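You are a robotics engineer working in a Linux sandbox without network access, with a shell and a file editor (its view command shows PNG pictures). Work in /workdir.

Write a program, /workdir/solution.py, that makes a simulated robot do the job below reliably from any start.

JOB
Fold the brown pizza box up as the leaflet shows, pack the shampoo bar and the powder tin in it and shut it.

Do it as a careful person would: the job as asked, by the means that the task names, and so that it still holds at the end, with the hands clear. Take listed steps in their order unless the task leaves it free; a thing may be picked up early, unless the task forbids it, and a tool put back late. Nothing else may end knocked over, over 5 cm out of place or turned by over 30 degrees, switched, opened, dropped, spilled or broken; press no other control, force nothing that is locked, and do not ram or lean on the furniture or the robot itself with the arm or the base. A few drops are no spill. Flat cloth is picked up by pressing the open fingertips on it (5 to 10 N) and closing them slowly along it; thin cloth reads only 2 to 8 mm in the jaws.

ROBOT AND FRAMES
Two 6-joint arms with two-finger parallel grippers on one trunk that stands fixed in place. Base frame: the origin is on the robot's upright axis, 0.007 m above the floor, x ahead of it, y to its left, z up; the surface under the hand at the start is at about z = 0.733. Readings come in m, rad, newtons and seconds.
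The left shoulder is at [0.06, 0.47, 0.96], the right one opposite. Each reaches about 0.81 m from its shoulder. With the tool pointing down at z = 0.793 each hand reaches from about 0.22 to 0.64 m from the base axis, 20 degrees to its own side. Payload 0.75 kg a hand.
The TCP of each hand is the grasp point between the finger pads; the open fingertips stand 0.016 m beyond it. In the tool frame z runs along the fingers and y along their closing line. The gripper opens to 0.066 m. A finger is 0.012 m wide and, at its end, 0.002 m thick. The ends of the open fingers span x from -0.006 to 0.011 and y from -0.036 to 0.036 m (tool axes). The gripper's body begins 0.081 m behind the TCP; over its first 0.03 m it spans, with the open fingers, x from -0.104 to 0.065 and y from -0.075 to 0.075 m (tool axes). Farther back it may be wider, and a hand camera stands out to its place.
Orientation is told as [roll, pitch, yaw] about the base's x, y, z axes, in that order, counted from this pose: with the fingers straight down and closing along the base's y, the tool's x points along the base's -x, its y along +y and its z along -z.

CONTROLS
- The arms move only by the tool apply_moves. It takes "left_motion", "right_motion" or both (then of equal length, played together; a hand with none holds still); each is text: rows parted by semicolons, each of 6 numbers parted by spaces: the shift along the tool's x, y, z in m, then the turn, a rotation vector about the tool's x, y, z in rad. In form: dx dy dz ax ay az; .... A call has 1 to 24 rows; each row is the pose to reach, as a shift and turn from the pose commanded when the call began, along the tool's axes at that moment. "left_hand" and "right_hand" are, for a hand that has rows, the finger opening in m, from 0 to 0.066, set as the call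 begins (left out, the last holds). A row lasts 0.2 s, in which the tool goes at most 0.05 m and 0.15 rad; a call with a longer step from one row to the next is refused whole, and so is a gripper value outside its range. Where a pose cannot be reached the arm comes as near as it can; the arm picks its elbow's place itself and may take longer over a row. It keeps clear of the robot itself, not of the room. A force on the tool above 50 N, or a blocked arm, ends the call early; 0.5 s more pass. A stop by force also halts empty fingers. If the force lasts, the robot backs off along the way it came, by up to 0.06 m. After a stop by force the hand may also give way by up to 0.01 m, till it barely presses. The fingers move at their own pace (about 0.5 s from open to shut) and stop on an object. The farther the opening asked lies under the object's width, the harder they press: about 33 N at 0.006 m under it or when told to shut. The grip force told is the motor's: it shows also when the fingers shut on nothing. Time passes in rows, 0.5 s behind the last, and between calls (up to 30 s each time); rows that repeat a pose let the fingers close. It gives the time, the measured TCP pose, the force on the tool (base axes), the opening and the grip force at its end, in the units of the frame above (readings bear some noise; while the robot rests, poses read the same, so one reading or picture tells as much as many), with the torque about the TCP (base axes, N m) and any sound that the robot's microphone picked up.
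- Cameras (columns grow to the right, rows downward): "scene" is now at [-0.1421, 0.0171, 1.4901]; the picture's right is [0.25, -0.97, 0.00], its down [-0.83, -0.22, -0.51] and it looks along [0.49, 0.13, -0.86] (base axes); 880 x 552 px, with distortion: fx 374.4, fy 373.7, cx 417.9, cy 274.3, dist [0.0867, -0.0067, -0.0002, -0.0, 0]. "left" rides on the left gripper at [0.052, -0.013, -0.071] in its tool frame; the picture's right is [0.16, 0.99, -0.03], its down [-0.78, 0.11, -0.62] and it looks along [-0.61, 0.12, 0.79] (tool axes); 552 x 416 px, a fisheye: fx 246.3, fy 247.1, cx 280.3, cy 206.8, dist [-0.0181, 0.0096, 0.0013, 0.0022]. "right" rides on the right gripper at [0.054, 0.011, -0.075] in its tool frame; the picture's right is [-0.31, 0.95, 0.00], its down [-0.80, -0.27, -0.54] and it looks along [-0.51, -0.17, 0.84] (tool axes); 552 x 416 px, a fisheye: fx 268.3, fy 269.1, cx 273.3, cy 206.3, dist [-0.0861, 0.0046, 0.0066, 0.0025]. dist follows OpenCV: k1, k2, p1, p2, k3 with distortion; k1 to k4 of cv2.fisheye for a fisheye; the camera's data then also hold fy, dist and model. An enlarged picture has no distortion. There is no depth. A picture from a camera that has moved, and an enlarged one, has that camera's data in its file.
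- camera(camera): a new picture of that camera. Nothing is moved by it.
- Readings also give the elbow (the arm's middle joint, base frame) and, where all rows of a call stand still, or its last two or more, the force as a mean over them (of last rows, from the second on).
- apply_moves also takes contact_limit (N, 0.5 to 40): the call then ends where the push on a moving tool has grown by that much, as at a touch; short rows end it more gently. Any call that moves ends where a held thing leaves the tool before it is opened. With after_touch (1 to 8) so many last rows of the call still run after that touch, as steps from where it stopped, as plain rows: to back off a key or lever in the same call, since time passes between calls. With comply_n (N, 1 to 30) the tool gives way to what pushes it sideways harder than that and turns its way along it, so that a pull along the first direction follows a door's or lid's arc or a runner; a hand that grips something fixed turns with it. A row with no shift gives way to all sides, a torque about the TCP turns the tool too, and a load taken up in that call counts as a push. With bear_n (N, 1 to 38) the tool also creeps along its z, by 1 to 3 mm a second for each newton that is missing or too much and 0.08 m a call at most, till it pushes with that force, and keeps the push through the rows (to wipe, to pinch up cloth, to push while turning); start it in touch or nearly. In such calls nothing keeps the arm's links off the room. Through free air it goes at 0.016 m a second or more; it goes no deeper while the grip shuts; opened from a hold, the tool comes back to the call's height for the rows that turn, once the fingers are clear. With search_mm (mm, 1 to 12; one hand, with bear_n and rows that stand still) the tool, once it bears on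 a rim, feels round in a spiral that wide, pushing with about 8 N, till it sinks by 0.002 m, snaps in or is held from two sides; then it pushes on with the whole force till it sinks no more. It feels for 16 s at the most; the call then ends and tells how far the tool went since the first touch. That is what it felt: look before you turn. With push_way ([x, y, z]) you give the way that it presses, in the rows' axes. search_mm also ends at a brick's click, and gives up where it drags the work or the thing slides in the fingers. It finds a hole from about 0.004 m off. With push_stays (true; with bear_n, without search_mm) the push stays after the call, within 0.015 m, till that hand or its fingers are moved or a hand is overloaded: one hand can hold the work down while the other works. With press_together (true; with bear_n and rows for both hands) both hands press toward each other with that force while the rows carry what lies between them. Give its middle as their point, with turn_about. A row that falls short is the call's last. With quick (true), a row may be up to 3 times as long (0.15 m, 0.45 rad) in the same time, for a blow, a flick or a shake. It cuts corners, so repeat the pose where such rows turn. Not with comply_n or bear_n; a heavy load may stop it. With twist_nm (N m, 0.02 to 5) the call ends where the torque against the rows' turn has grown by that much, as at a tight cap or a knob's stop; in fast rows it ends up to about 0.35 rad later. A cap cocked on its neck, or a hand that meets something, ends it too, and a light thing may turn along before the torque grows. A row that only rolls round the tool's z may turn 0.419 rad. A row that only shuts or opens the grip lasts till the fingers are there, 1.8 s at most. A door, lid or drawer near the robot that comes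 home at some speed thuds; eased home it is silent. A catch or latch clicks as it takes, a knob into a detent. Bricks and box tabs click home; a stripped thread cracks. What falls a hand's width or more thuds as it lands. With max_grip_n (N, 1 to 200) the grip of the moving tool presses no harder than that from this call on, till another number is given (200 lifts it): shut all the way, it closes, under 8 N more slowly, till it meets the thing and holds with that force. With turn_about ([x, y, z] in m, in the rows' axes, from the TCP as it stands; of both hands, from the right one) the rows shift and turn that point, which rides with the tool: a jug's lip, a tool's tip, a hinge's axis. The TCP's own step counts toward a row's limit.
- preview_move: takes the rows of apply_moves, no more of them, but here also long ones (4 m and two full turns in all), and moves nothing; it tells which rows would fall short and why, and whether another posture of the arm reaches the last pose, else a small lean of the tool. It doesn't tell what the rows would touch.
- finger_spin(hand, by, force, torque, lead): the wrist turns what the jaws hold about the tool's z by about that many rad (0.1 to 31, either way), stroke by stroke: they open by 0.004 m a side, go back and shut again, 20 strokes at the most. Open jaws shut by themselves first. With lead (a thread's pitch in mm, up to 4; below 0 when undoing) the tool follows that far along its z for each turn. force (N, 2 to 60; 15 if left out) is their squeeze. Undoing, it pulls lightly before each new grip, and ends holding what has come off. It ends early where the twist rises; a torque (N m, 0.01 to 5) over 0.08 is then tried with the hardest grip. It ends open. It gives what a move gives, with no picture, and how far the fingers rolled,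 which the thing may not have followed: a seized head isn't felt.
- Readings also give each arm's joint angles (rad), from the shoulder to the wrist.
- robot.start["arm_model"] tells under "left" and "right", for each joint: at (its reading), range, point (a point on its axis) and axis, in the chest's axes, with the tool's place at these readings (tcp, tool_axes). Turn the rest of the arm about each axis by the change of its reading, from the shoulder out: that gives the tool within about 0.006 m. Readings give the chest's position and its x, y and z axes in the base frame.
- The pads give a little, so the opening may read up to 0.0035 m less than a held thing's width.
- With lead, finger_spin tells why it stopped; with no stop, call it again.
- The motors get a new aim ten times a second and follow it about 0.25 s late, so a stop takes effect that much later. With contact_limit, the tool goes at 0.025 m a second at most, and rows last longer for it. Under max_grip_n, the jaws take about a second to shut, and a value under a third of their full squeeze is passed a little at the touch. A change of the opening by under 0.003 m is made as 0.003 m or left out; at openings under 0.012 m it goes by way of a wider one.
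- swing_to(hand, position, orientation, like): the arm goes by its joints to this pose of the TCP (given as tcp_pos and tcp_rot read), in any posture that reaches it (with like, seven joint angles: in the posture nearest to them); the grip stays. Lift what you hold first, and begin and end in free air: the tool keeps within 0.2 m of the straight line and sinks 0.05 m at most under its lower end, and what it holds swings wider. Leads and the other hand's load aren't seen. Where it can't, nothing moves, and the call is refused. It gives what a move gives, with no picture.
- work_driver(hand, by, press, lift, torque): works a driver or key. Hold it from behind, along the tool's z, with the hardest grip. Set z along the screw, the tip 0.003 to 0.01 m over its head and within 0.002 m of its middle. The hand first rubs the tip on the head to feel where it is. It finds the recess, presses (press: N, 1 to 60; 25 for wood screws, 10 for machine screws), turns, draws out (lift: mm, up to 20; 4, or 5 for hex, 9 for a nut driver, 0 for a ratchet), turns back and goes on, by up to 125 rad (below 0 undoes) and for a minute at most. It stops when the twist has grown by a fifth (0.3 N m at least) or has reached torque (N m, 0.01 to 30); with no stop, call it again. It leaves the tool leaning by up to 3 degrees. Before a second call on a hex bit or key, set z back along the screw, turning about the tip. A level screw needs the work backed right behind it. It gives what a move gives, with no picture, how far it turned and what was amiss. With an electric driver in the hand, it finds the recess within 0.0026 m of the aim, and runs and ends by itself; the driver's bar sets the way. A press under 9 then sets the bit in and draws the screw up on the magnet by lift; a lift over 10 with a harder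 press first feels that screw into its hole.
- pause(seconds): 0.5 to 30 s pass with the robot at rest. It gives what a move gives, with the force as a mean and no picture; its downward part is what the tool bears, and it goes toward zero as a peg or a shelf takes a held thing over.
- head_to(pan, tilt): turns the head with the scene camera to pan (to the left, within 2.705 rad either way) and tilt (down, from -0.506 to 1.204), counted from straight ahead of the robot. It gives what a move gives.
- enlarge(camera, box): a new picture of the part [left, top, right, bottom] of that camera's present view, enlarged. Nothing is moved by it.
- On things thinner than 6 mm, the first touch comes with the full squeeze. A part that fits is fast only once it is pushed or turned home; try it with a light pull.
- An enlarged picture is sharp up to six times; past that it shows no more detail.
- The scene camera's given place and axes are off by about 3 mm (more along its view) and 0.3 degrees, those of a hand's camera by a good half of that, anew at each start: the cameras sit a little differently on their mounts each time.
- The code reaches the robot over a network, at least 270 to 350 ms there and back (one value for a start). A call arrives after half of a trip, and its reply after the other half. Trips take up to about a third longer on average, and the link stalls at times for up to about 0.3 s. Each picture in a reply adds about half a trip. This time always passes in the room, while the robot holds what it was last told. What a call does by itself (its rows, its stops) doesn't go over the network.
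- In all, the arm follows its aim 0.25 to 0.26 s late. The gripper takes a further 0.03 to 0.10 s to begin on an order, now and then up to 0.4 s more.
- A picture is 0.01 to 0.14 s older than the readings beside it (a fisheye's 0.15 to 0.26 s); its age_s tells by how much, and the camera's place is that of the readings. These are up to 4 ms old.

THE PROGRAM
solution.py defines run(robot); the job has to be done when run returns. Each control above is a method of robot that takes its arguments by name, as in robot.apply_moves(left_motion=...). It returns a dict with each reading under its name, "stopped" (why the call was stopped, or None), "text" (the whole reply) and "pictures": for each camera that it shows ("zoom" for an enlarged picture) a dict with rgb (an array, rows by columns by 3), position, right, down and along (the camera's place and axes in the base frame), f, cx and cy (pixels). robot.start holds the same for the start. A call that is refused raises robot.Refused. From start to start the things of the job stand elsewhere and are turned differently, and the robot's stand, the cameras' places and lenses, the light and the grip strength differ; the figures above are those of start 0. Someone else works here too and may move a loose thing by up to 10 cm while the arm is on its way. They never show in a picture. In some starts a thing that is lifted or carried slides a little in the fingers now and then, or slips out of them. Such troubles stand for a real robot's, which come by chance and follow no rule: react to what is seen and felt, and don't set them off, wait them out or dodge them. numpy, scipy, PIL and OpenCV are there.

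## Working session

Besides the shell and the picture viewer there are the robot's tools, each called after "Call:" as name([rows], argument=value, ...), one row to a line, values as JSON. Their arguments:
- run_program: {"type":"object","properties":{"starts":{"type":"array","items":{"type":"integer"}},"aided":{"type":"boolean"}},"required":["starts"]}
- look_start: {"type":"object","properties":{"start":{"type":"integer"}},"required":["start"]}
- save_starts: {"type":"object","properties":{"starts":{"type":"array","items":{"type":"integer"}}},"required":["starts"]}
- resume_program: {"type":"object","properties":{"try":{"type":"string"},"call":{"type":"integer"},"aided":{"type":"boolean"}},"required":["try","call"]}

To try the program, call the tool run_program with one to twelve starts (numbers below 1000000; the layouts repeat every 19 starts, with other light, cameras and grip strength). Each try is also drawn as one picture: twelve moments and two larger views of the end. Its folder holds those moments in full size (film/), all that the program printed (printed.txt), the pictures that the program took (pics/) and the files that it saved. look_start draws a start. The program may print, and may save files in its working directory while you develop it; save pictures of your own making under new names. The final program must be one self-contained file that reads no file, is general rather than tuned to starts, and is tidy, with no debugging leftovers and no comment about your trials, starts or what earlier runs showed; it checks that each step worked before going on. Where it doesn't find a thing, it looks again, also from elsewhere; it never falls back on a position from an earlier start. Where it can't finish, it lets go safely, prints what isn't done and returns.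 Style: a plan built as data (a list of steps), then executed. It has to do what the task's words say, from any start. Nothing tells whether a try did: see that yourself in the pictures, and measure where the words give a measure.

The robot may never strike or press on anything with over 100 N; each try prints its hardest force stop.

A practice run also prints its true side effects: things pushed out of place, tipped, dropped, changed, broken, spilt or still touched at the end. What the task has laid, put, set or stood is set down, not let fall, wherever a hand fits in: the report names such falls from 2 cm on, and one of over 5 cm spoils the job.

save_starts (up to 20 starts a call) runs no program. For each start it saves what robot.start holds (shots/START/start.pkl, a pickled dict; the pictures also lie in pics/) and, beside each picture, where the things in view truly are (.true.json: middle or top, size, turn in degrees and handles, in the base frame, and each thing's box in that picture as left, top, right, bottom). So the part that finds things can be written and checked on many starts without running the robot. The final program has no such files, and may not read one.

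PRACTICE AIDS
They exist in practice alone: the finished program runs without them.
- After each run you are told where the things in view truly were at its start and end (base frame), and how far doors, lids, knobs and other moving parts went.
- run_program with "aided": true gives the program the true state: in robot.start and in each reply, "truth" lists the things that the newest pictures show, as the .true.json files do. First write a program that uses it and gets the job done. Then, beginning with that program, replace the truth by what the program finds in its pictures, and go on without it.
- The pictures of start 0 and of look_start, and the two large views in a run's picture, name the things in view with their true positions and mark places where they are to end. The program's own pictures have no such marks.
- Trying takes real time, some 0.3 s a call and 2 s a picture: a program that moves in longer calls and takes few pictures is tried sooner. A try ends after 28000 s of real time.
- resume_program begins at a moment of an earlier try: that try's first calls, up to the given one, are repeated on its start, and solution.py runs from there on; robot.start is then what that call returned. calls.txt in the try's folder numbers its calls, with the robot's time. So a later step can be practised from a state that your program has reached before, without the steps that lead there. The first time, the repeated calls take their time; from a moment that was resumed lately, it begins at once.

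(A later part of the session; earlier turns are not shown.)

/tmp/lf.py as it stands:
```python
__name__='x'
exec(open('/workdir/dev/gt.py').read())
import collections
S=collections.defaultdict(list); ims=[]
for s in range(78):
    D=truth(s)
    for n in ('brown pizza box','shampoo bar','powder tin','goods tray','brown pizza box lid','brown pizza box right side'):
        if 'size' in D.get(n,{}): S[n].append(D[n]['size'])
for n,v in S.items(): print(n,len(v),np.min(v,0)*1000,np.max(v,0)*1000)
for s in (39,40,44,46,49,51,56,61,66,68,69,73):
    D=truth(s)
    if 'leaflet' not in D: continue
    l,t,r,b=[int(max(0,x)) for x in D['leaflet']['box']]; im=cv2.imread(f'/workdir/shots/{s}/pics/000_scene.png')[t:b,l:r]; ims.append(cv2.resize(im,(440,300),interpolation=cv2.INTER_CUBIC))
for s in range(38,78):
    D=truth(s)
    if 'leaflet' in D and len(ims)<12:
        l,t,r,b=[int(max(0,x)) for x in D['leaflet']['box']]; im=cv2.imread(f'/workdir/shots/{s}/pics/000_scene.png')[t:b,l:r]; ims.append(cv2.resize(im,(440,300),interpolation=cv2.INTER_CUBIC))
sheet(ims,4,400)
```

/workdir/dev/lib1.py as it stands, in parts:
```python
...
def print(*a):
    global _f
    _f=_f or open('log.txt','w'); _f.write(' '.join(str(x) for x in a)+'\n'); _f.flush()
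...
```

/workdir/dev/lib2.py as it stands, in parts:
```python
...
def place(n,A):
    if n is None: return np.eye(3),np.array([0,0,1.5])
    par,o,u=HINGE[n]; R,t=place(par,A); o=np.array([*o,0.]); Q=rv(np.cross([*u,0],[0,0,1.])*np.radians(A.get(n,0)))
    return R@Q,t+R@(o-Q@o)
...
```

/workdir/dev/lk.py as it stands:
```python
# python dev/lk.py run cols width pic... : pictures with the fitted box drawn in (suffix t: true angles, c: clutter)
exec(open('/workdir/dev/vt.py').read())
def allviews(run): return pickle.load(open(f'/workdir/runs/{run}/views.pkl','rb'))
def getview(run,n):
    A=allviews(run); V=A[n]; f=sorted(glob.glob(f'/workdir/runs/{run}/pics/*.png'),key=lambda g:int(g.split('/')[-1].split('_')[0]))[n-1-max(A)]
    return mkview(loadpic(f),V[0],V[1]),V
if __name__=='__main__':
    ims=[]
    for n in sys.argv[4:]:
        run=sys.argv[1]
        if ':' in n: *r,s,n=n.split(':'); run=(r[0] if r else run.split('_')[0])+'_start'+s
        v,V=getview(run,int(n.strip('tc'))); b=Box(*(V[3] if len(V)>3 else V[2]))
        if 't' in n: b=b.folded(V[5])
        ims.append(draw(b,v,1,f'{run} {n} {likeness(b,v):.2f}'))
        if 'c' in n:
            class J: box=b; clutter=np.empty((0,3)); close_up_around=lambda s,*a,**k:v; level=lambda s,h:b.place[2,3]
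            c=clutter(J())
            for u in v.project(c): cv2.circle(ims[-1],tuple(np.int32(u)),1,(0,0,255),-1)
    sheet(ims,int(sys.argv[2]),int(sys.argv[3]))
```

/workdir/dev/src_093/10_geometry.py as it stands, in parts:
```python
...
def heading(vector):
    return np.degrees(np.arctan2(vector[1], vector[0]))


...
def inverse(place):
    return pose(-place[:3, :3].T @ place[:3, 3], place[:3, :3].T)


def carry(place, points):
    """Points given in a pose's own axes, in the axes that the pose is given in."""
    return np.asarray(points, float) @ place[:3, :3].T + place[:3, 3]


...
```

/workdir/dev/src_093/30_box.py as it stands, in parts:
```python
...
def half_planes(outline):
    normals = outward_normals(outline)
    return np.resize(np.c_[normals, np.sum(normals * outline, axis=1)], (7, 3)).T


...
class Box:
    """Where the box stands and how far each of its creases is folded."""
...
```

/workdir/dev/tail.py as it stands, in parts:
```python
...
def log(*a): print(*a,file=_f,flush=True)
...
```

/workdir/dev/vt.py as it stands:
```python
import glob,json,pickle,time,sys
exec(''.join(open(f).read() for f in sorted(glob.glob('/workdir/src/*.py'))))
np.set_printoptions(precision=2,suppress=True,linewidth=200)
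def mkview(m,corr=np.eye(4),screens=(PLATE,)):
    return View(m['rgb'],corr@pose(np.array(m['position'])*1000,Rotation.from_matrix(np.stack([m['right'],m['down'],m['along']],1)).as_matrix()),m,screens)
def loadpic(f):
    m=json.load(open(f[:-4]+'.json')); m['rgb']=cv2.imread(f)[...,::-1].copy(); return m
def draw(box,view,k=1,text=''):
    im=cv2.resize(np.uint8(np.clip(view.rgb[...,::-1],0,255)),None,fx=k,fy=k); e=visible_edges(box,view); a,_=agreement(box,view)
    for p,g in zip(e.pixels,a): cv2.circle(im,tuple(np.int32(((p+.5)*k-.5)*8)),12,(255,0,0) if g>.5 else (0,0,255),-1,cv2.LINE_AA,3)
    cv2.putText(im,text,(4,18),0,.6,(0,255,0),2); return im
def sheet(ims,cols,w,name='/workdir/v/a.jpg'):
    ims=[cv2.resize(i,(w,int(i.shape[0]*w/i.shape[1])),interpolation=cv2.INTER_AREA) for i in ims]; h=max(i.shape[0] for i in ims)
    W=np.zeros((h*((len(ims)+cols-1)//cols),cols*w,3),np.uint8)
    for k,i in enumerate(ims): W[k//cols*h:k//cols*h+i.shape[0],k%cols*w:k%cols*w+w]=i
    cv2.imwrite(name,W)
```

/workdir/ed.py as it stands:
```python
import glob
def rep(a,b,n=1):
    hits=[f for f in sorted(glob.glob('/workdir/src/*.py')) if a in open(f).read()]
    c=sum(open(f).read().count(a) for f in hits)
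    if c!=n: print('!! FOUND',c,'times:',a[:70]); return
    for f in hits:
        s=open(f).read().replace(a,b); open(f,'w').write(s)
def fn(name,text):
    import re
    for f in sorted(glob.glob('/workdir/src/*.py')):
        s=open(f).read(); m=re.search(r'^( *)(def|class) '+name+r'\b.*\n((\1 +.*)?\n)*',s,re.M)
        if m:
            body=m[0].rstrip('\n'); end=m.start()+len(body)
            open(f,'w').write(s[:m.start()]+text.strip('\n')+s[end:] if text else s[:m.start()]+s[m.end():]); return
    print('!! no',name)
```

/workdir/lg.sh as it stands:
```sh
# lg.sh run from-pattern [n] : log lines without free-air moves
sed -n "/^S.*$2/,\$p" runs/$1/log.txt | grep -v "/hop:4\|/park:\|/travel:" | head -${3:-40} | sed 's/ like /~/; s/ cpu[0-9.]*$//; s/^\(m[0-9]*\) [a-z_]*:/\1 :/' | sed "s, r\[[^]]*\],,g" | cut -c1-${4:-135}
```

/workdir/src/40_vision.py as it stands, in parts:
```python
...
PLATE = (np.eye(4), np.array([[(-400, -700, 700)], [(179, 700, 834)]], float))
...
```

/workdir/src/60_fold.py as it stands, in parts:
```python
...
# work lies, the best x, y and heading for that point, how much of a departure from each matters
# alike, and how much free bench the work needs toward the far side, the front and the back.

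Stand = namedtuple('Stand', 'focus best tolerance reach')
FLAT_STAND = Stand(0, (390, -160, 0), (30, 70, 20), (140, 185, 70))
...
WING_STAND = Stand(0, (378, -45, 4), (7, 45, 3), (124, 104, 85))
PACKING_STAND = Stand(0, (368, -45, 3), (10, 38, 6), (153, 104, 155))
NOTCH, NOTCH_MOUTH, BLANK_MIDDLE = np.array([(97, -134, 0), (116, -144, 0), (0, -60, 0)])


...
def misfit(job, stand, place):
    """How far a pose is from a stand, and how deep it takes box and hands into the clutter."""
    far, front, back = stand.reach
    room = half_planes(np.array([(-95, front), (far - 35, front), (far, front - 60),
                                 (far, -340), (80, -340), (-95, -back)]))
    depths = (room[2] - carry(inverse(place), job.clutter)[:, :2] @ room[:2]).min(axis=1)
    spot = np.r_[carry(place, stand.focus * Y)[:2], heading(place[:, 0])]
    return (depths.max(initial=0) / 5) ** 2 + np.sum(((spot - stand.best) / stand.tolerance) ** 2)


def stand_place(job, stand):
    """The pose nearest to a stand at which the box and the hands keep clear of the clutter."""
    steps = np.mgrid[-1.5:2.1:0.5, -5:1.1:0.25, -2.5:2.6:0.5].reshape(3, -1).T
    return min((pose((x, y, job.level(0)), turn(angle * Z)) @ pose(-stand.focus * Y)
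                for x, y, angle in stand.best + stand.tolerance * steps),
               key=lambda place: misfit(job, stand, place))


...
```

```bash
cd /workdir && python dev/lk.py 101_start115 2 700 122 124 2>&1 | tail -3; ls runs/101_start115/film | head -20; grep -n "PLATE" src/*.py | head; for d in runs/08[7]_* runs/092_* runs/094_* runs/095_* runs/101_*; do echo "$(basename $d) $(grep '^S.*crease the near wing' $d/log.txt | head -1 | sed 's/.*| //' | cut -c1-32) body:$(grep -c "robot's body" $d/log.txt)"; done | sort -k3 -n | head -40
```

```text
00_0s.png
01_50s.png
02_102s.png
03_144s.png
04_228s.png
05_361s.png
06_556s.png
07_729s.png
08_896s.png
09_1007s.png
10_1245s.png
11_1475s.png
src/40_vision.py:3:PLATE = (np.eye(4), np.array([[(-400, -700, 700)], [(179, 700, 834)]], float))
src/50_job.py:43:        screens = [PLATE, *self.left.screens(), *self.right.screens()]
src/50_job.py:150:            view = camera.moved(place @ camera.place, [PLATE, (place, hand_blocks(WIDE_OPEN))])
src/70_pack.py:42:    plate = PLATE[1][1, 0] * (1, 0, 1) + np.mgrid[-75:16:30, -200:201:20, 15:16].reshape(3, -1).T
092_start49 [362. -75. 750.] -178.0 top=95 f body:0
095_start125 [362. -75. 750.] 178.0 top=95 fs body:0
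095_start122 [378. -57. 743.] -172.0 top=95 f body:0
092_start64 [371. -54. 737.] 172.0 top=95 fs body:0
094_start113 [372. -52. 734.] -177.0 top=93 f body:0
101_start127 [362. -52. 735.] 179.0 top=95 fs body:1
087_start40 [368. -50. 741.] 180.0 top=87 fs body:0
092_start53 [376. -50. 733.] -179.0 top=90 f body:0
087_start54 [367. -49. 751.] -178.0 top=95 f body:0
087_start76 [364. -49. 735.] -177.0 top=95 f body:0
101_start129 [377. -49. 733.] -178.0 top=90 f body:1
094_start110 [373. -48. 733.] -179.0 top=95 f body:0
092_start51 [369. -47. 735.] -180.0 top=94 f body:0
095_start123 [365. -47. 744.] 177.0 top=95 fs body:0
101_start130 [367. -47. 751.] -177.0 top=95 f body:0
092_start46 [373. -46. 743.] -177.0 top=95 f body:0
092_start42 [377. -45. 746.] -176.0 top=95 f body:0
092_start43 [376. -44. 741.] -176.0 top=95 f body:0
095_start119 [368. -44. 741.] -179.0 top=95 f body:0
101_start128 [374. -44. 749.] -177.0 top=95 f body:0
087_start38 [357. -43. 735.] 180.0 top=95 fs body:0
094_start114 [362. -43. 735.] -178.0 top=95 f body:0
087_start52 [370. -41. 749.] 180.0 top=95 fs body:0
092_start48 [371. -41. 748.] -176.0 top=95 f body:0
094_start105 [367. -40. 748.] -178.0 top=95 f body:0
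094_start116 [377. -39. 741.] -177.0 top=95 f body:0
095_start121 [360. -39. 737.] 175.0 top=95 fs body:0
094_start118 [383. -37. 746.] -171.0 top=93 f body:0
101_start132 [376. -36. 734.] -178.0 top=95 f body:2
095_start124 [360. -29. 748.] 179.0 top=95 fs body:0
087_start45 [367. -26. 737.] 175.0 top=95 fs body:0
087_start75 [376. -23. 734.] -171.0 top=95 f body:0
087_start44 [375. -22. 740.] -174.0 top=95 f body:0
094_start109 [374. -21. 749.] -172.0 top=93 f body:0
095_start120 [369.  -6. 740.] -175.0 top=89 f body:0
087_start47 [372.  -2. 745.] -179.0 top=95 f body:0
094_start112  body:0
095_start115  body:0
095_start126  body:0
101_start133  body:0
```

View /workdir/v/a.jpg

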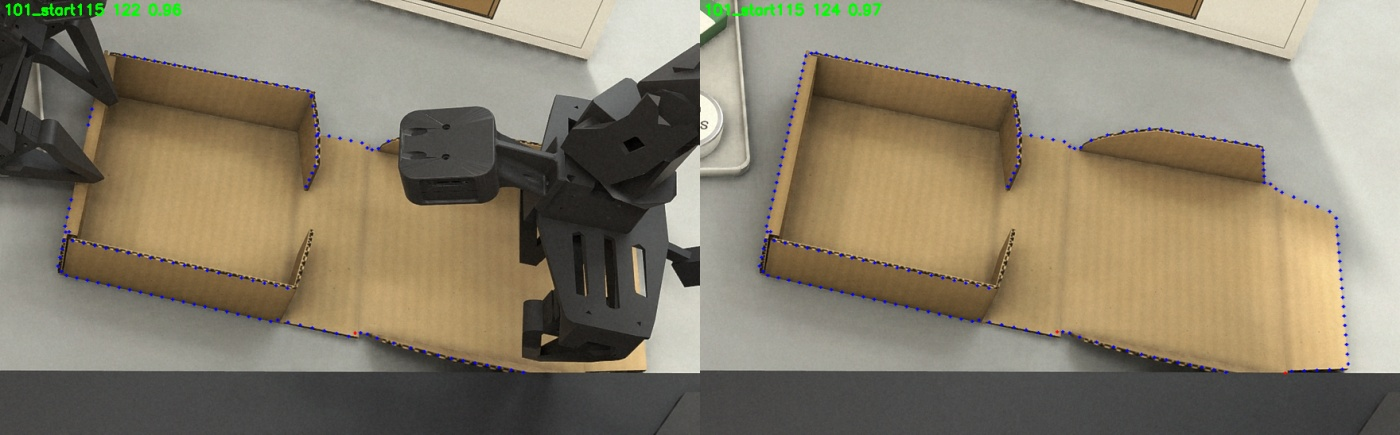

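```bash
cd /workdir && python - <<'E'
import glob,re
rows=[]
for d in sorted(glob.glob('runs/0[789]*_start*')+glob.glob('runs/1*_start*')):
    try: L=open(d+'/log.txt').read().split('\n')
    except: continue
    s=int(d.split('start')[1]); cur=None; body=[]; st={}
    for l in L:
        if l.startswith('S'):
            cur=l.split(' | ')[0].split(' ',2)[2]; m=re.search(r'\| \[(.*?)\] (\S+)',l)
            if m: st.setdefault(cur,[float(v) for v in m[1].split()][:3]+[(float(m[2]))%360-180])
        if "robot's body" in l: body.append((cur,re.search(r'short by (\S+)',l)[1]))
    if 'crease the near wing' in st and d>'runs/087': rows.append((s%19,d[5:],st['crease the near wing'],body[:3]))
for r in sorted(rows):
    if r[3] or r[2][1]<-70: print(*r)
E
grep -n "^L\|choose\|bring" runs/101_start115/log.txt | sed -n '/L5[5-9]\|L60/p' | head -20
```

```text
1 087_start58 [369.0, -218.0, 747.0, -10.0] []
1 092_start77 [359.0, -199.0, 747.0, -7.0] []
1 094_start115 [364.0, -188.0, 747.0, -14.0] [('crease the near wing', '0.017')]
1 101_start115 [351.0, -183.0, 747.0, -14.0] [('crease the near wing', '0.004'), ('crease the near wing', '0.024'), ('crease the near wing', '0.015')]
3 087_start41 [364.0, -125.0, 735.0, -3.0] []
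3 092_start60 [355.0, -149.0, 735.0, -2.0] []
3 094_start117 [351.0, -148.0, 735.0, -6.0] []
3 101_start136 [354.0, -149.0, 735.0, -4.0] []
11 092_start49 [362.0, -75.0, 750.0, 2.0] []
11 095_start125 [362.0, -75.0, 750.0, -2.0] []
12 092_start50 [369.0, -101.0, 737.0, 2.0] []
12 101_start126 [369.0, -110.0, 737.0, 3.0] []
13 101_start127 [362.0, -52.0, 735.0, -1.0] [('roll and lock the front wall', '0.027')]
15 101_start129 [377.0, -49.0, 733.0, 2.0] [('roll and lock the front wall', '0.004')]
17 087_start74 [372.0, -124.0, 737.0, 1.0] []
17 092_start55 [378.0, -127.0, 737.0, -2.0] []
17 095_start112 [376.0, -119.0, 737.0, -1.0] []
18 101_start132 [376.0, -36.0, 734.0, 2.0] [('roll and lock the front wall', '0.005'), ('roll and lock the front wall', '0.003')]
532:L550 pic104 err[ 1.6  2.1 -0.3]  like 0.94 cpu0.4
535:L553 pic105 err[ 1.6  2.1 -0.3]  like 0.95 cpu0.5
541:L559 pic106 err[1.3 1.8 0.3]  like 0.88 cpu0.5
544:L562 pic107 err[1.4 1.9 0.3]  like 0.89 cpu0.4
550:L568 pic108 err[1.3 2.7 0.2]  like 0.89 cpu0.4
558:L576 pic109 err[1.1 2.8 0.3] nwi 52/54 like 0.89 cpu0.9
566:L583 pic110 err[1.2 2.4 0.1]  like 0.87 cpu0.4
567:L585 pic112 err[1.1 2.4 0.1]  like 0.87 cpu0.4
570:L588 pic113 err[1.1 2.5 0.1]  like 0.88 cpu0.5
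576:L594 pic114 err[ 1.4  2.8 -0.4]  like 0.96 cpu0.5
579:L597 pic115 err[ 1.3  2.8 -0.4]  like 0.95 cpu0.5
585:L603 pic116 err[ 2.1  2.6 -0.4]  like 0.96 cpu0.5
```

```bash
cd /workdir && cat > dev/st.py <<'E'
exec(open('/workdir/dev/vt.py').read())
from types import SimpleNamespace as NS
def load(run,step):
    S=pickle.load(open(f'/workdir/runs/{run}/state.pkl','rb')); k=[k for k in S if k.startswith(step)]
    if not k: return
    d,box,*_=pickle.loads(S[k[0]]); b=Box(*box)
    return NS(clutter=d['clutter'],box=b,level=lambda h:b.place[2,3]+h,goal=d['goal'])
def depth(job,stand,place):
    far,front,back=stand.reach[:3]
    room = half_planes(np.array([(-95, front), (far - 35, front), (far, front - 60),(far, -340), (80, -340), (-95, -back)]))
    L=carry(inverse(place), job.clutter)[:, :2]; D=(room[2] - L @ room[:2]).min(axis=1); return D.max().round(1),L[D.argmax()].round()
if __name__=='__main__':
  rows=[]
  for d in sorted(glob.glob('/workdir/runs/09[245]_*')+glob.glob('/workdir/runs/101_*')):
    run=d.split('/')[-1]; job=load(run,'crease the far wing')
    if not job: continue
    p=stand_place(job,PACKING_STAND); g=job.goal
    rows.append((int(run.split('start')[1])%19,run,g[:2,3].round(),round(heading(g[:,0])),'->',p[:2,3].round(),round(heading(p[:,0])),'wing x',carry(p,(-78,-206,0))[0].round(),*depth(job,PACKING_STAND,p)))
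  for r in sorted(rows,key=lambda r:r[:2]):
    if r[8]<285 or (r[2]!=r[5]).any(): print(*r)
E
python dev/st.py
```

```text
1 092_start77 [ 358. -197.] -6 -> [ 358. -197.] -6 wing x 259.0 6.9 [15. 97.]
1 094_start115 [ 363. -188.] -12 -> [ 363. -188.] -12 wing x 244.0 5.5 [ 9. 98.]
1 101_start115 [ 353. -188.] -12 -> [ 353. -188.] -12 wing x 234.0 7.4 [-14.  97.]
3 092_start60 [ 353. -150.] 0 -> [ 353. -150.] 0 wing x 275.0 12.0 [141. -78.]
3 094_start117 [ 353. -150.] -3 -> [ 353. -150.] -3 wing x 264.0 15.3 [138. -47.]
3 101_start136 [ 353. -150.] -3 -> [ 353. -150.] -3 wing x 264.0 12.6 [34. 91.]
7 092_start64 [368. -45.] -6 -> [368. -45.] -6 wing x 269.0 -1.9 [ 155. -297.]
7 095_start121 [363. -26.] -3 -> [363. -26.] -3 wing x 274.0 1.5 [ 151. -330.]
```

View /workdir/runs/101_start115/film/11_1475s.png

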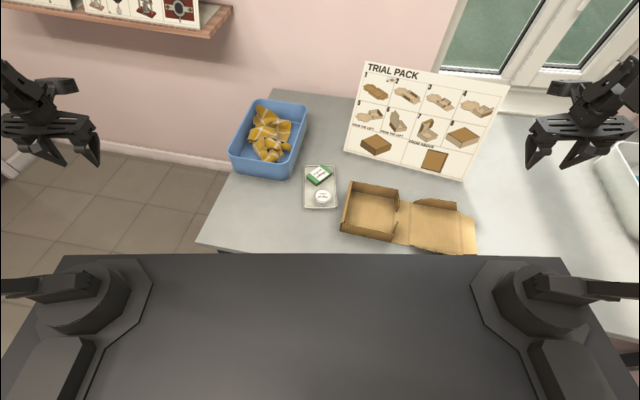

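```bash
cd /workdir && cat > dev/e37.py <<'E'
import sys; sys.path.insert(0,'/workdir')
from ed import *
rep("""# alike, and how much free bench the work needs toward the far side, the front and the back.

Stand = namedtuple('Stand', 'focus best tolerance reach')""","""# alike, how much free bench the work needs toward the far side, the front and the back, and how
# wide a gap a hand needs between the lid and the robot's plate.

Stand = namedtuple('Stand', 'focus best tolerance reach gap', defaults=[0])""")
rep("(10, 38, 6), (153, 104, 155))","(10, 38, 6), (153, 104, 155), 85)")
rep("""NOTCH, NOTCH_MOUTH, BLANK_MIDDLE = np.array([(97, -134, 0), (116, -144, 0), (0, -60, 0)])
""","""NOTCH, NOTCH_MOUTH = np.array([(97, -134, 0), (116, -144, 0)])
BLANK_MIDDLE, LID_NEAR_EDGE = np.array([(0, -60, 0), (-77, -206, 0)])
""")
rep("""    return (depths.max(initial=0) / 5) ** 2 + np.sum(((spot - stand.best) / stand.tolerance) ** 2)
""","""    cramp = max(0, PLATE[1][1, 0, 0] + stand.gap - carry(place, LID_NEAR_EDGE)[0])
    faults = np.r_[depths.max(initial=0) / 5, cramp / 3, (spot - stand.best) / stand.tolerance]
    return faults @ faults
""")
E
python dev/e37.py; python dev/st.py; sh lg.sh 101_start135 "roll and lock" 110 170
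```

```text
1 092_start77 [ 358. -197.] -6 -> [ 358. -197.] -6 wing x 259.0 6.9 [15. 97.]
1 094_start115 [ 363. -188.] -12 -> [ 363. -178.] -6 wing x 264.0 18.5 [ 135. -314.]
1 101_start115 [ 353. -188.] -12 -> [ 358. -178.] -3 wing x 269.0 20.0 [ 123. -320.]
3 092_start60 [ 353. -150.] 0 -> [ 353. -150.] 0 wing x 275.0 12.0 [141. -78.]
3 094_start117 [ 353. -150.] -3 -> [ 353. -150.] -3 wing x 264.0 15.3 [138. -47.]
3 101_start136 [ 353. -150.] -3 -> [ 353. -150.] -3 wing x 264.0 12.6 [34. 91.]
7 092_start64 [368. -45.] -6 -> [368. -45.] -6 wing x 269.0 -1.9 [ 155. -297.]
7 095_start121 [363. -26.] -3 -> [363. -26.] -3 wing x 274.0 1.5 [ 151. -330.]
S376 t740 roll and lock the front wall | [ 373. -190.  741.] -178.0 top=1 fs=78 ns=77 ffe=80 nfe=78 fbe=80 nbe=80 fw=42 roll=1
m377 :3/take_side:3 r [-86.3 -12.8 70.3] e[2.2 0.2 2.3] w50.7 F[0 1 3]
m378 :3/take_side:3 r [-88.2 -13.3 68.1] e[0.3 -0.3 0.1] w50.7 F[-4 -4 2]
L379 pic78 err[-0.2  1.9 -0. ] ~0.88
m380 :3/take_side:3 r [-86.8 -12.3 13.5] e[1.7 0.7 0.5] w50.7 F[1 -1 3]
m381 :3/take_side:3 r [-80.9 -11.6 14 ] e[0.6 1.4 1 ] w2.0 F[-6 -3 3] ns=88 fw=24
m382 :3/bring_to_goal:1 r [-79.8 -12.2 14.1] e[2.3 0.1 1.1] w2.0 F[-6 -3 4] nfe=80 box[376 -189 741 -178]
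m383 :4 r [-78.1 -13 13.4] e[3.4 -0 0.4] w2.0 F[2 0 12]
L384 pic79 err[-0.4  1.6 -0.6] fw 20/24~0.83
m385 :7/turn_over:17 l [-54.3 196.8 116.3] e[0.7 1.1 1.3] w0.0 F[1 -2 2]
m386 :7/turn_over:17 l [-55.3 197.1 114.2] e[-0.3 1.5 -0.8] w0.0 F[-3 6 1]
m387 :7/turn_over:18 l [-55.8 194.9 33.4] e[-0.8 -0.8 1.3] w0.0 F[0 -2 3] nfe=82
m388 :7/turn_over:19 l [-52.5 68.5 83.6] e[2.5 2 -2.4] w0.0 F[-3 12 1] fs=76 ffe=92 nfe=90 fw=91 roll=8 top=9
m389 :7/turn_over:20 l [-52.4 47.6 71.7] e[2.6 1.5 -4.1] w0.0 F[-3 16 3] ffe=97 roll=24 top=34
m390 :7/turn_over:21 l [-52.3 39.9 60.5] e[2.7 -3.9 4.7] w0.0 F[-2 3 6] fs=81 ffe=104 roll=36 top=58
m391 :7/turn_over:21 l [-52.2 41.3 54.4] e[2.8 -2.5 2.6] w0.0 F[0 -2 7] fs=85 ffe=102 fw=86 roll=44 top=74
m392 :7/turn_over:25 r [-82.5 -12.1 14.7] e[3.5 0.3 1.7] w43.9 F[-1 0 -4]
m393 :7/turn_over:25 r [-82.8 -12.4 82.8] e[3.2 -0 2.8] w43.9 F[-2 0 -4]
m394 :7/turn_over:26 r [86 -16.6 62.9] e[-2.5 -3.6 -5.1] w49.6 F[-6 -3 2]
m395 :7/turn_over:26 r [88.2 -11.5 65.5] e[-0.3 1.5 -2.5] w49.6 F[-7 -4 1]
L396 pic80 err[-0.7  1.6 -0.6] ~0.89
m397 :7/turn_over:26 r [90 -12.5 16.8] e[1.5 0.5 3.8] w49.6 F[1 1 3] roll=45 top=79
m398 :7/turn_over:26 r [83.3 -9.8 15.7] e[1.8 3.2 2.7] w1.7 F[9 4 0] fs=90 ffe=89 fw=84 roll=47 top=83 box[379 -189 741 -177]
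m399 :7/turn_over:27 r [83.3 -9.9 15.5] e[1.8 3.1 2.5] w1.7 F[5 2 10]
m400 :7/turn_over:28 l [-51.8 47.1 58.1] e[3.2 1.5 -5 ] w0.0 F[1 -2 -2] ns=86 nfe=88 fw=81 roll=42 top=77
m401 :7/turn_over:29 l [-51.3 44.5 54.2] e[3.7 0.7 -1.6] w0.0 F[-3 10 6] fw=83 roll=44 top=81
m402 :7/turn_over:29 l [-51.2 37.7 48.2] e[3.8 -0.1 2.4] w0.0 F[-2 8 8] ns=88 nfe=97 fw=90 roll=47 top=82
m403 :10/leave_wall:1 r [81.1 -11.4 13.8] e[-0.4 1.6 0.8] w44.5 F[-1 0 -4] roll=49 top=87
m404 :10/leave_wall:2 r [80.6 -11.8 82.4] e[-0.9 1.2 2.4] w44.5 F[-1 0 -5] ns=90
m406 :13/hop:5 r [44 9 81.6] e[-1 -1 1.6] w54.4 F[-6 -5 1] nfe=96 top=91
L407 pic81 err[-1.   2.3  0. ] ~0.94
m408 :15 r [45.3 72.8 78.2] e[0.3 1.8 -1.8] w54.4 F[-9 -11 0] top=91
m409 :16 r [47.5 73.2 41.7] e[2.5 2.2 -0.3] w54.4 F[-2 -3 2] roll=51 top=92
m410 :17 r [47.9 70.9 41.7] e[2.9 8.9 8.7] w33.3 F[8 10 4] nfe=92 roll=55 top=98 box[379 -183 741 -176]
m411 :18 r [49.3 69 34.3] e[4.3 6 8.3] w33.3 F[7 7 5] nfe=90 roll=63 top=98
m412 :19 l [-50.9 57.5 67.5] e[1.1 -0.5 -4.5] w0.0 F[3 -11 -4] top=98
m413 :20 l [-51 58.8 46.1] e[1 0.8 -2.9] w0.0 F[-2 8 4] top=98
m414 :22 l [-51.1 59.8 41.6] e[0.9 1.8 -7.4] w0.0 F[0 1 17] top=98
m415 :23 r [50.8 72.3 26.4] e[5.8 6.3 15.4] w26.9 F[-3 -3 2] roll=73 top=97 STOP stopped in row 4 (right hand): the held thing left the tool; the commanded pose is now th
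m416 :23/renew_push:4 l [-51.1 60.2 41.9] e[0.9 2.2 -7.1] w0.0 F[5 -12 12] top=97
m417 :23 r [50.4 73.3 24.2] e[5.4 7.3 13.2] w27.5 F[7 9 4] roll=75 top=97
m418 :24 r [50.1 73.6 23.8] e[5.1 4.6 12.8] w22.1 F[-4 -6 12] roll=79 top=97
m419 :25 l [-51.9 60.4 41.9] e[0.1 2.4 -7.1] w0.0 F[2 -6 0] top=97
m420 :26 r [50.1 74.8 25.2] e[5.1 1.8 12.2] w18.0 F[-8 -8 12] top=95
m421 :22 l [-51.4 61.2 41.7] e[0.6 3.2 -7.3] w0.0 F[4 -9 18] top=95
m422 :23 r [43.8 71.7 12.1] e[-1.2 5.7 1.1] w27.9 F[9 11 0] top=95 box[377 -184 741 -178]
m423 :24 r [43.5 71.3 12.3] e[-1.5 2.3 1.3] w25.2 F[-8 -6 3] top=90
m424 :25 l [-52.7 60.4 42.4] e[-0.7 2.4 -6.6] w0.0 F[4 -9 7] roll=80 top=87
m425 :26 r [43.3 74.5 14.3] e[-1.7 1.5 1.3] w17.7 F[-9 -8 2] roll=83 top=81
X chaos
m426 :22/ease_off:2 r [43.3 74.8 14.3] e[0 0.3 -3.6] w17.3 F[7 6 -4]
m427 :22/release:1 r [43.9 77.3 16.4] e[0.6 2.8 -1.6] w53.4 F[5 4 -4]
m428 :22/draw_back:1 r [56.1 77.9 87.9] e[0.6 1.7 -3.5] w53.4 F[0 -1 -4]
m429 :22/rise:1 r [55 77.2 194.6] e[-0.5 1.1 -5.4] w53.4 F[-10 -9 -3]
m430 :22/unwind:8 r [-94.3 -306.3 277.8] e[-0 0.4 -1.6] w53.4 F[6 0 2]
m431 :22/settle:4 r [-95.9 -305.7 272.6] e[-1.6 1.1 -6.8] w53.4 F[-5 0 -3]
m432 :22/ease_off:2 l [-53.9 59.4 52.2] e[-1.9 1.4 0.2] w0.0 F[0 -1 -3]
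m433 :22/release:1 l [-54.2 59 52.7] e[-2.2 1 0.7] w0.0 F[1 -1 -4]
m434 :22/draw_back:1 l [-82.1 80.3 114.3] e[-1.8 -1.8 3.8] w0.0 F[2 -8 -3]
m435 :22/rise:1 l [-82.2 82.8 201.1] e[-1.9 0.6 1.1] w0.0 F[0 0 -4]
m436 :22/unwind:8 l [-42.9 693.3 272.2] e[-1.1 1.5 -7.2] w0.0 F[-5 0 -4]
m437 :22/settle:4 l [-43.8 692.3 273.3] e[-2 0.4 -6.1] w0.0 F[-4 0 -4]
L442 pic86 err[-0.7  1.8 -0.1] fw 89/89 roll 58/82~0.67
m443 :3/take_side:3 r [-85.7 -17.7 67.8] e[2.8 -4.7 -0.2] w50.3 F[1 1 3]
m444 :3/take_side:3 r [-85.5 -19.3 66.6] e[3 -6.3 -1.4] w50.3 F[-4 -5 2]
L449 pic91 err[-0.6  1.7 -0.1] ~0.62
m450 :3/take_side:3 r [-87.3 -12.4 14.9] e[1.2 0.6 1.9] w50.3 F[1 1 3]
m451 :3/take_side:3 r [-85.4 -12.2 13.1] e[-3.9 0.8 0.1] w1.7 F[-8 -5 7] fs=81 ffe=80 nfe=87 fw=51 roll=53 top=58 box[373 -182 741 -178]
m452 :3/bring_to_goal:1 r [-82 -17.4 15.6] e[2.9 1.7 2.6] w1.7 F[3 3 -4] box[376 -186 742 -177]
m453 :4 r [-79.7 -13.5 13.7] e[1.8 -0.5 0.7] w1.7 F[1 3 3]
L454 pic92 err[-0.4  1.5  0.4] fw 50/50~0.90
m455 :7/catch_fold:7 l [-56.4 140.9 84.3] e[-1.4 5 -7 ] w44.5 F[0 0 2] box[375 -188 741 -176]
m456 :7/catch_fold:7 l [-56.8 140.7 85.3] e[-1.8 4.7 -6 ] w44.5 F[-3 6 1]
m457 :7/catch_fold:8 l [-51.3 65.4 58.7] e[3.7 -1.9 5.8] w44.2 F[-4 9 7] ffe=108 nfe=89 fw=85 roll=47 top=50
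m458 :7/catch_fold:9 l [-33.7 62.2 55.8] e[21.3 2.6 13.4] w33.3 F[-4 18 22] fs=83 ffe=115 nfe=111 fw=91
m459 :22/ease_off:2 r [-82.4 -15.8 13.4] e[2 -2.9 -2.6] w2.0 F[4 1 -13]
m460 :22/release:1 r [-80.8 -13.3 18.3] e[3.6 -0.4 2.3] w37.7 F[-1 -1 -4]
m461 :22/draw_back:1 r [-82.8 -30 89.6] e[1.7 1.6 2.2] w37.7 F[0 1 -3]
m462 :22/rise:1 r [-85.6 -32.6 200.5] e[-1.2 -1 0.5] w37.7 F[0 0 -5]
m463 :22/unwind:8 r [-93.9 -306.5 275.5] e[-1 1.1 -3.9] w37.7 F[-4 2 -4] box[375 -190 741 -176]
m464 :22/settle:4 r [-93.3 -305.9 275 ] e[-0.3 1.7 -4.4] w37.7 F[-5 0 -4]
m465 :22/ease_off:2 l [-43.3 61.6 56.3] e[-9.6 -0.5 -13.7] w33.7 F[4 -4 4] ns=88 ffe=112 nfe=90
m466 :22/release:1 l [-42 61 65.5] e[-8.3 -1.2 -4.5] w64.9 F[0 5 10] fs=81 ns=81 ffe=87 nfe=87 fw=78
m467 :22/draw_back:1 l [-65 97.7 96.2] e[-23.3 2.7 -35.6] w65.6 F[4 -8 -3] ns=77 ffe=80 nfe=78 fw=53
m468 :22/rise:1 l [-66 99.5 210.1] e[-1 1.9 10.1] w65.6 F[1 0 -4]
m469 :22/unwind:8 l [-38.3 692.5 277.4] e[-4.1 1.8 -2 ] w65.6 F[-4 -2 -4]
m470 :22/settle:4 l [-37.8 692.5 277.1] e[-3.6 1.8 -2.3] w65.6 F[-4 0 -3]
L471 pic93 err[-0.9  2.  -0.2] fw 53/53 roll 47/46~0.85
m472 :3/take_side:3 r [-86.8 -18 69 ] e[1.7 -5 1 ] w50.0 F[1 1 2]
m473 :3/take_side:3 r [-87.7 -18.1 68.2] e[0.8 -5.1 0.2] w50.0 F[-4 -3 2]
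L474 pic94 err[-0.8  2.  -0.1] ~0.83
m475 :3/take_side:3 r [-86.5 -11.5 13.8] e[2 1.5 0.8] w50.0 F[2 1 3]
m476 :3/take_side:3 r [-82.1 -12.7 13.2] e[-0.6 0.3 0.2] w2.0 F[-6 -3 3] ns=88 nfe=85 fw=45
m477 :3/bring_to_goal:1 r [-81.6 -8.7 13.1] e[2.3 0.9 0.1] w2.0 F[3 1 0] box[376 -188 741 -177]
m478 :4 r [-79.9 -11.9 12.9] e[1.6 1.1 -0.1] w2.0 F[2 0 6]
L479 pic95 err[-0.7  2.2 -0.1] fw 46/45~0.86
m480 :7/catch_fold:7 l [-54.5 143.8 83.5] e[0.5 4.7 -5.5] w43.5 F[0 -1 3]
m481 :7/catch_fold:7 l [-54.4 145.1 83 ] e[0.6 6 -6.1] w43.5 F[-4 5 4]
m482 :7/catch_fold:8 l [-52.5 66 59.3] e[2.5 -1.3 6.4] w43.5 F[-5 9 7] ffe=105 nfe=89 fw=84 roll=46 top=48
m483 :7/catch_fold:9 l [-51.9 62.7 56.1] e[3.1 3.1 13.7] w34.3 F[-11 28 29] ffe=114 nfe=128 fw=92
m484 :10/leave_wall:1 r [-82.2 -12.5 14.3] e[1.6 0.8 1.3] w43.5 F[-1 -2 -4] nfe=141
m485 :10/leave_wall:2 r [-82.6 -10.5 80.6] e[1.2 2.8 0.6] w43.5 F[-2 0 -4]
m487 :13/hop:5 r [44 12.5 77.7] e[-1 2.5 -2.3] w53.4 F[-8 -5 0] top=46
L488 pic96 err[-0.9  2.1 -0. ] ~0.87
m489 :15 r [44.7 71.1 78.6] e[-0.3 0.1 -1.4] w53.4 F[-9 -10 0] top=46
m490 :16 r [47.8 71.4 50.1] e[2.8 0.4 8.1] w54.1 F[0 0 10] nfe=146 top=46
m491 :17 r [49 64.4 51.4] e[4 2.4 18.4] w33.7 F[2 4 13] fs=84 nfe=139 roll=48 top=44
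m492 :18 r [48.9 64.7 53 ] e[3.9 1.7 27 ] w34.0 F[-3 -1 22] nfe=128 top=44
m493 :22/ease_off:2 r [49 64.8 52.6] e[0 0.1 -3.5] w33.7 F[1 2 10] nfe=116 roll=50 top=45
m494 :22/release:1 r [56.3 65 52.1] e[7.4 0.3 -4 ] w65.6 F[2 2 1] fs=86 ffe=116
```

```bash
cd /workdir && cat dev/lf.py; python dev/lf.py 101 | cut -c1-220; sed -n 1,123p src/10_geometry.py | grep -A12 "def leaning\|def upright\|def pointing"; cat dev/x_chaos.py
```

```text
import re,glob,sys,numpy as np
def P(l):
    g=lambda p:(lambda m:np.array(m[1].split(),float) if m else None)(re.search(p+r'\[([^]]*)\]',l))
    return g(' [lr] '),g(' e'),g(' F')
for r in sys.argv[1:]:
  for f in sorted(glob.glob(f'/workdir/runs/{r}_*/log.txt')):
    st={}; out=[]; seen=set(); box=np.zeros(4); n=0; clicks=''
    for l in open(f):
        st.update({k:int(v) for k,v in re.findall(r' (fw|roll|top)=(-?\d+)',l)})
        m=re.search(r'box\[([^]]*)\]',l); old=box
        if m: box=np.array(m[1].split(),float)
        m=re.match(r'm\d+ lock_front:(\d+) ',l)
        if not m: continue
        k=int(m[1]); n+=1
        if 'click' in l: clicks+=f' click@{k}/{n}'
        if k in seen: continue
        seen.add(k); p,e,F=P(l)
        if len(seen)==2: out.append(f"fw{st['fw']} t{st['top']} r{st['roll']} ez{e[2]:.0f}")
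        if len(seen)==4: out.append(f"R y{p[1]:.0f} z{p[2]:.0f} fw{st['fw']} t{st['top']} i{2*st['roll']-st['top']} sl{st['fw']+2*st['roll']-180}")
        if len(seen)==6: out.append(f"L y{p[1]:.0f} z{p[2]:.0f}")
        if len(seen)==7: out.append(f"y{p[1]:.0f} z{p[2]:.0f} sl{st['fw']+2*st['roll']-180} yaw{(box[3]-old[3]+180)%360-180:.0f}")
    print(f.split('/')[-2],' | '.join(out),clicks)
101_start115 fw79 t93 r53 ez2 | R y68 z41 fw82 t78 i46 sl26 | L y59 z49 | y62 z37 sl34 yaw-11  click@29/12
101_start126 fw89 t93 r51 ez1 | R y70 z39 fw89 t99 i23 sl31 | L y54 z54 | y58 z45 sl31 yaw0  click@30/18
101_start127 fw89 t97 r53 ez1 | R y71 z41 fw89 t99 i25 sl33 | L y56 z49 | y57 z44 sl33 yaw0  click@29/12
101_start128 fw87 t97 r54 ez-2 | R y68 z34 fw87 t98 i30 sl35 | L y59 z45 | y59 z44 sl36 yaw0  click@29/13
101_start129 fw86 t96 r53 ez1 | R y72 z40 fw86 t98 i24 sl28 | L y58 z48 | y59 z45 sl34 yaw0  click@30/18
101_start130 fw88 t98 r54 ez0 | R y71 z38 fw88 t98 i28 sl34 | L y58 z50 | y60 z45 sl34 yaw0  click@30/14
101_start132 fw86 t96 r54 ez0 | R y69 z38 fw88 t98 i28 sl34 | L y59 z47 | y61 z42 sl34 yaw0  click@29/13
101_start133 fw87 t97 r54 ez0 | R y73 z39 fw87 t98 i26 sl31 | L y59 z48 | y60 z44 sl32 yaw0 
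101_start135 fw90 t92 r51 ez-0 | R y69 z34 fw90 t98 i28 sl36 | L y59 z46 | y60 z42 sl36 yaw0 
101_start136 fw85 t95 r53 ez-1 | R y71 z36 fw88 t98 i28 sl34 | L y56 z50 | y60 z41 sl34 yaw0  click@29/13
def upright(toward_x, toward_y, spin):
    """Axes of a hand whose body leans toward +x and +y; at spin 0 it closes along y."""
    return turn(-toward_y * X) @ turn(toward_x * Y) @ turn(spin * Z) @ np.diag([-1., 1, -1])


def leaning(azimuth, lean, spin=0):
    """Axes of a hand whose body leans toward an azimuth; at spin 0 its camera is underneath."""
    return turn(azimuth * Z) @ upright(lean, 0, spin + 180)


def pointing(along, closing):
    """Axes of a hand from the way of its fingers and their closing line."""
    along = unit(np.asarray(along, float))
    closing = unit(closing - along * np.dot(closing, along))
    return np.stack([np.cross(closing, along), closing, along], axis=1)



_play=Link.play; CH={'left':None,'steps':None}
def before(job,step):
    if CH['steps'] is None:
        CH['rng']=np.random.default_rng(int(job.link.robot.start['pictures']['scene']['rgb'].sum()))
        names=[s.name for s in PLAN[2:] if not s.name.startswith('see')]
        w=np.array([4 if n.startswith(('roll','shut')) else 2 if n.startswith(('raise the front','raise the back','crease the lid')) else .5 if 'ear' in n.split() else 1 for n in names])
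        CH['steps']=set(CH['rng'].choice(names,5,replace=False,p=w/w.sum()))
    CH['left']=None
    if step.name in CH['steps']:
        CH['steps'].discard(step.name); n=step.name
        most=48 if n.startswith('roll') else 40 if n.endswith('side') and n.startswith('raise') else 24 if n.startswith('crease') and 'lid' not in n else 20 if n.startswith(('shut','raise the front')) else 6 if 'lid' in n else 10 if 'back wall' in n else 13
        CH['left']=int(CH['rng'].integers(3,most+1))
def play(s,*strokes,**k):
    _play(s,*strokes,**k)
    if CH['left'] is not None:
        CH['left']-=1
        if CH['left']==0:
            CH['left']=None; log('X chaos')
            for st in strokes: st.arm.give_way(unloaded=True)
            raise Trouble('X')
Link.play=play
```

```bash
cd /workdir && for s in 127 129 132 133; do echo == $s; sed -n "/^S.*roll and lock/,/^S.*\(raise the back\|end\)/p" runs/101_start$s/log.txt | grep "X chaos\|catch_fold:[89]\|turn_over:\(19\|29\)\|body\|HEARD\|^L.*fw\|lock_front:26\|^S" | sed 's/ like /~/; s/ cpu[0-9.]*$//; s/^\(m[0-9]*\) [a-z_]*:/\1 :/' | sed "s, r\[[^]]*\],,g" | cut -c1-150 | head -24; done
```

```text
== 127
S394 t746 roll and lock the front wall | [ 371. -192.  735.] -178.0 top=1 fs=77 ns=78 ffe=81 nfe=80 fbe=81 nbe=80 fw=40 roll=1
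L402 pic85 err[ 1.8  3.6 -0.1] fw 37/39~0.90
m406 :7/turn_over:19 l [-52.9 66.2 83.3] e[2.1 -0.3 -2.7] w0.0 F[-4 13 2] ffe=92 nfe=90 fw=91 roll=10 top=11
m419 :7/turn_over:29 l [-50 44.2 53.2] e[5 0.4 -2.6] w0.0 F[-3 10 5] nfe=92 roll=46 top=85
m420 :7/turn_over:29 l [-57 36.7 42.6] e[-2 -1.1 -3.2] w0.0 F[-3 10 6] ns=91 fw=89 roll=53 top=97
m436 :26 r [51.8 73.2 22.2] e[6.8 0.2 9.2] w8.4 F[-8 -7 11] fs=88 ns=88 roll=90 top=69 box[372 -190 737 -180]
m437 :29 r [52.2 72.7 21.1] e[7.2 -0.3 9.1] w9.0 F[4 3 16] top=81 box[373 -190 735 -179] HEARD click, click
X chaos
m450 :22/draw_back:1 l [-52.6 64.5 43.6] e[28.2 -17.4 -61.7] w0.0 F[4 -8 16] box[371 -188 743 180] SHORT row 1 (row 1: the arm would meet the robot's 
L454 pic88 err[1.5 2.8 0.2] fw 90/89 roll 76/90~0.94
S455 t853 raise the back wall | [ 366. -172.  735.] 179.0 top=95 fs=90 ns=90 ffe=90 nfe=90 fbe=81 nbe=80 fw=89 roll=90
== 129
S391 t800 roll and lock the front wall | [ 377. -192.  733.] -178.0 top=1 fs=79 ns=81 ffe=81 nfe=81 fbe=81 nbe=81 fw=43 roll=1
L399 pic87 err[-5.3  5.3  0.6] fw 40/42~0.90
m403 :7/turn_over:19 l [-53.4 68.1 85 ] e[1.6 1.6 -1.1] w0.0 F[-2 12 2] fs=78 ffe=91 nfe=90 fw=91 roll=8 top=9
m416 :7/turn_over:29 l [-51.8 45.5 56.1] e[3.2 1.7 0.3] w0.0 F[-3 10 6] roll=45 top=83
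m417 :7/turn_over:29 l [-51.5 39.9 44.6] e[3.5 2.1 -1.2] w0.0 F[-2 10 7] ns=91 nfe=94 fw=86 roll=53 top=95
m433 :26 r [52.6 70.3 24.5] e[7.6 -2.7 11.5] w17.4 F[-8 -10 13] roll=81 top=90
m438 :26 r [44.5 73.8 13.5] e[-0.5 0.8 0.5] w8.4 F[-8 -8 3] fw=90 roll=90 top=71
m440 :30 l [-52.2 59.3 45.7] e[-0.2 1.3 -3.3] w0.0 F[2 -5 26] top=82 HEARD click, click SHORT row 8 (row 8: the arm would meet the robot's body; short
L450 pic90 err[-4.9  4.9  0.4] fw 90/89 roll 95/90~0.93
S451 t915 raise the back wall | [ 379. -189.  733.] -180.0 top=93 fs=90 ns=90 ffe=90 nfe=90 fbe=81 nbe=81 fw=89 roll=90
== 132
S398 t807 roll and lock the front wall | [ 372. -193.  734.] -178.0 top=1 fs=79 ns=78 ffe=80 nfe=78 fbe=82 nbe=80 fw=42 roll=1
X chaos
L418 pic87 err[0.5 4.9 0.1] fw 39/41 roll 1/1~0.89
L426 pic89 err[0.9 4.8 0.5] fw 38/40~0.93
m430 :7/turn_over:19 l [-52.9 69.6 83.2] e[2.1 3 -2.8] w0.0 F[-3 11 2] ffe=91 nfe=90 fw=91 roll=8 top=8
m443 :7/turn_over:29 l [-53.2 44.6 53.7] e[1.8 0.8 -2.1] w0.0 F[-2 5 6] nfe=90 roll=46 top=84
m444 :7/turn_over:29 l [-53.8 39.1 43.6] e[1.2 1.3 -2.3] w0.0 F[-3 8 7] ns=91 nfe=93 fw=86 roll=54 top=94
m462 :26 r [47.8 75.7 21 ] e[2.8 2.7 8 ] w8.1 F[-3 -5 8] ns=88 fw=90 roll=90 top=71 box[374 -181 735 -179]
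m463 :29 r [48.1 76.1 19.3] e[3.1 3.1 7.3] w8.9 F[6 6 11] top=81 HEARD click, click
m464 :30 l [-54 60.8 43.3] e[-2 2.8 -5.7] w0.0 F[1 -4 20] top=90 SHORT row 8 (row 8: the arm would meet the robot's body; short by 0.005 m and 0.0 rad
m467 :34 l [-54.1 60.8 43.2] e[-2.1 2.8 -5.8] w0.0 F[2 -3 21] top=91 SHORT row 9 (row 9: the arm would meet the robot's body; short by 0.003 m and 0.0
L475 pic92 err[1.2 4.9 0. ] fw 89/89 roll 95/90~0.93
S476 t954 raise the back wall | [ 373. -181.  734.] -179.0 top=91 fs=89 ns=89 ffe=90 nfe=90 fbe=82 nbe=80 fw=89 roll=90
== 133
S383 t748 roll and lock the front wall | [ 362. -189.  735.] 179.0 top=6 fs=78 ns=78 ffe=81 nfe=78 fbe=81 nbe=80 fw=41 roll=4
L391 pic79 err[ 5.8  1.5 -0. ] fw 39/38~0.94
m395 :7/turn_over:19 l [-52.6 68.9 84.6] e[2.4 2.4 -1.4] w0.0 F[-4 12 3] fs=77 ffe=92 nfe=90 fw=90 roll=8 top=11
m408 :7/turn_over:29 l [-51.4 44.7 55.5] e[3.6 0.9 -0.3] w0.0 F[-4 9 5] ns=86 roll=45 top=80
m409 :7/turn_over:29 l [-53.4 39.5 43.6] e[1.6 1.7 -2.2] w0.0 F[-3 9 5] ns=90 fw=87 roll=54 top=95
X chaos
L435 pic82 err[ 5.5  1.4 -0.3] fw 52/51 roll 44/43~0.88
L447 pic88 err[ 5.5  1.7 -0. ] fw 50/49~0.72
m451 :7/turn_over:19 l [-53.9 62.2 67.2] e[1.1 0.7 -0.3] w0.0 F[-3 12 2] ffe=83 fw=62 roll=44 top=62
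m464 :7/turn_over:29 l [-52.8 48.7 49.1] e[2.2 4.9 -6.7] w0.0 F[-4 10 3]
m465 :7/turn_over:29 l [-54.7 43 36.9] e[0.3 5.2 -8.9] w0.0 F[-4 11 4] fw=36 roll=45 top=62
m483 :26 r [46 72.2 12.3] e[1 -0.8 -0.7] w1.7 F[-9 -8 2] fs=79 ns=78 ffe=91 nfe=63 fw=19 top=57 box[361 -186 739 178]
m488 :26 r [44.9 72.9 12.1] e[-0.1 -0.1 -0.9] w1.7 F[-8 -8 2] fs=76 ns=78 nfe=40 fw=12 top=57 box[360 -184 740 178]
L506 pic97 err[4.5 1.2 0.1] fw 2/21 roll 78/34~0.66
L532 pic110 err[ 5.2  1.7 -0.3] fw 11/18 roll 88/34~0.85
S555 t1054 end | [ 363. -186.  735.] 179.0 top=46 fs=74 ns=78 ffe=80 nfe=59 fbe=80 nbe=80 fw=18 roll=34 cpu 69
```

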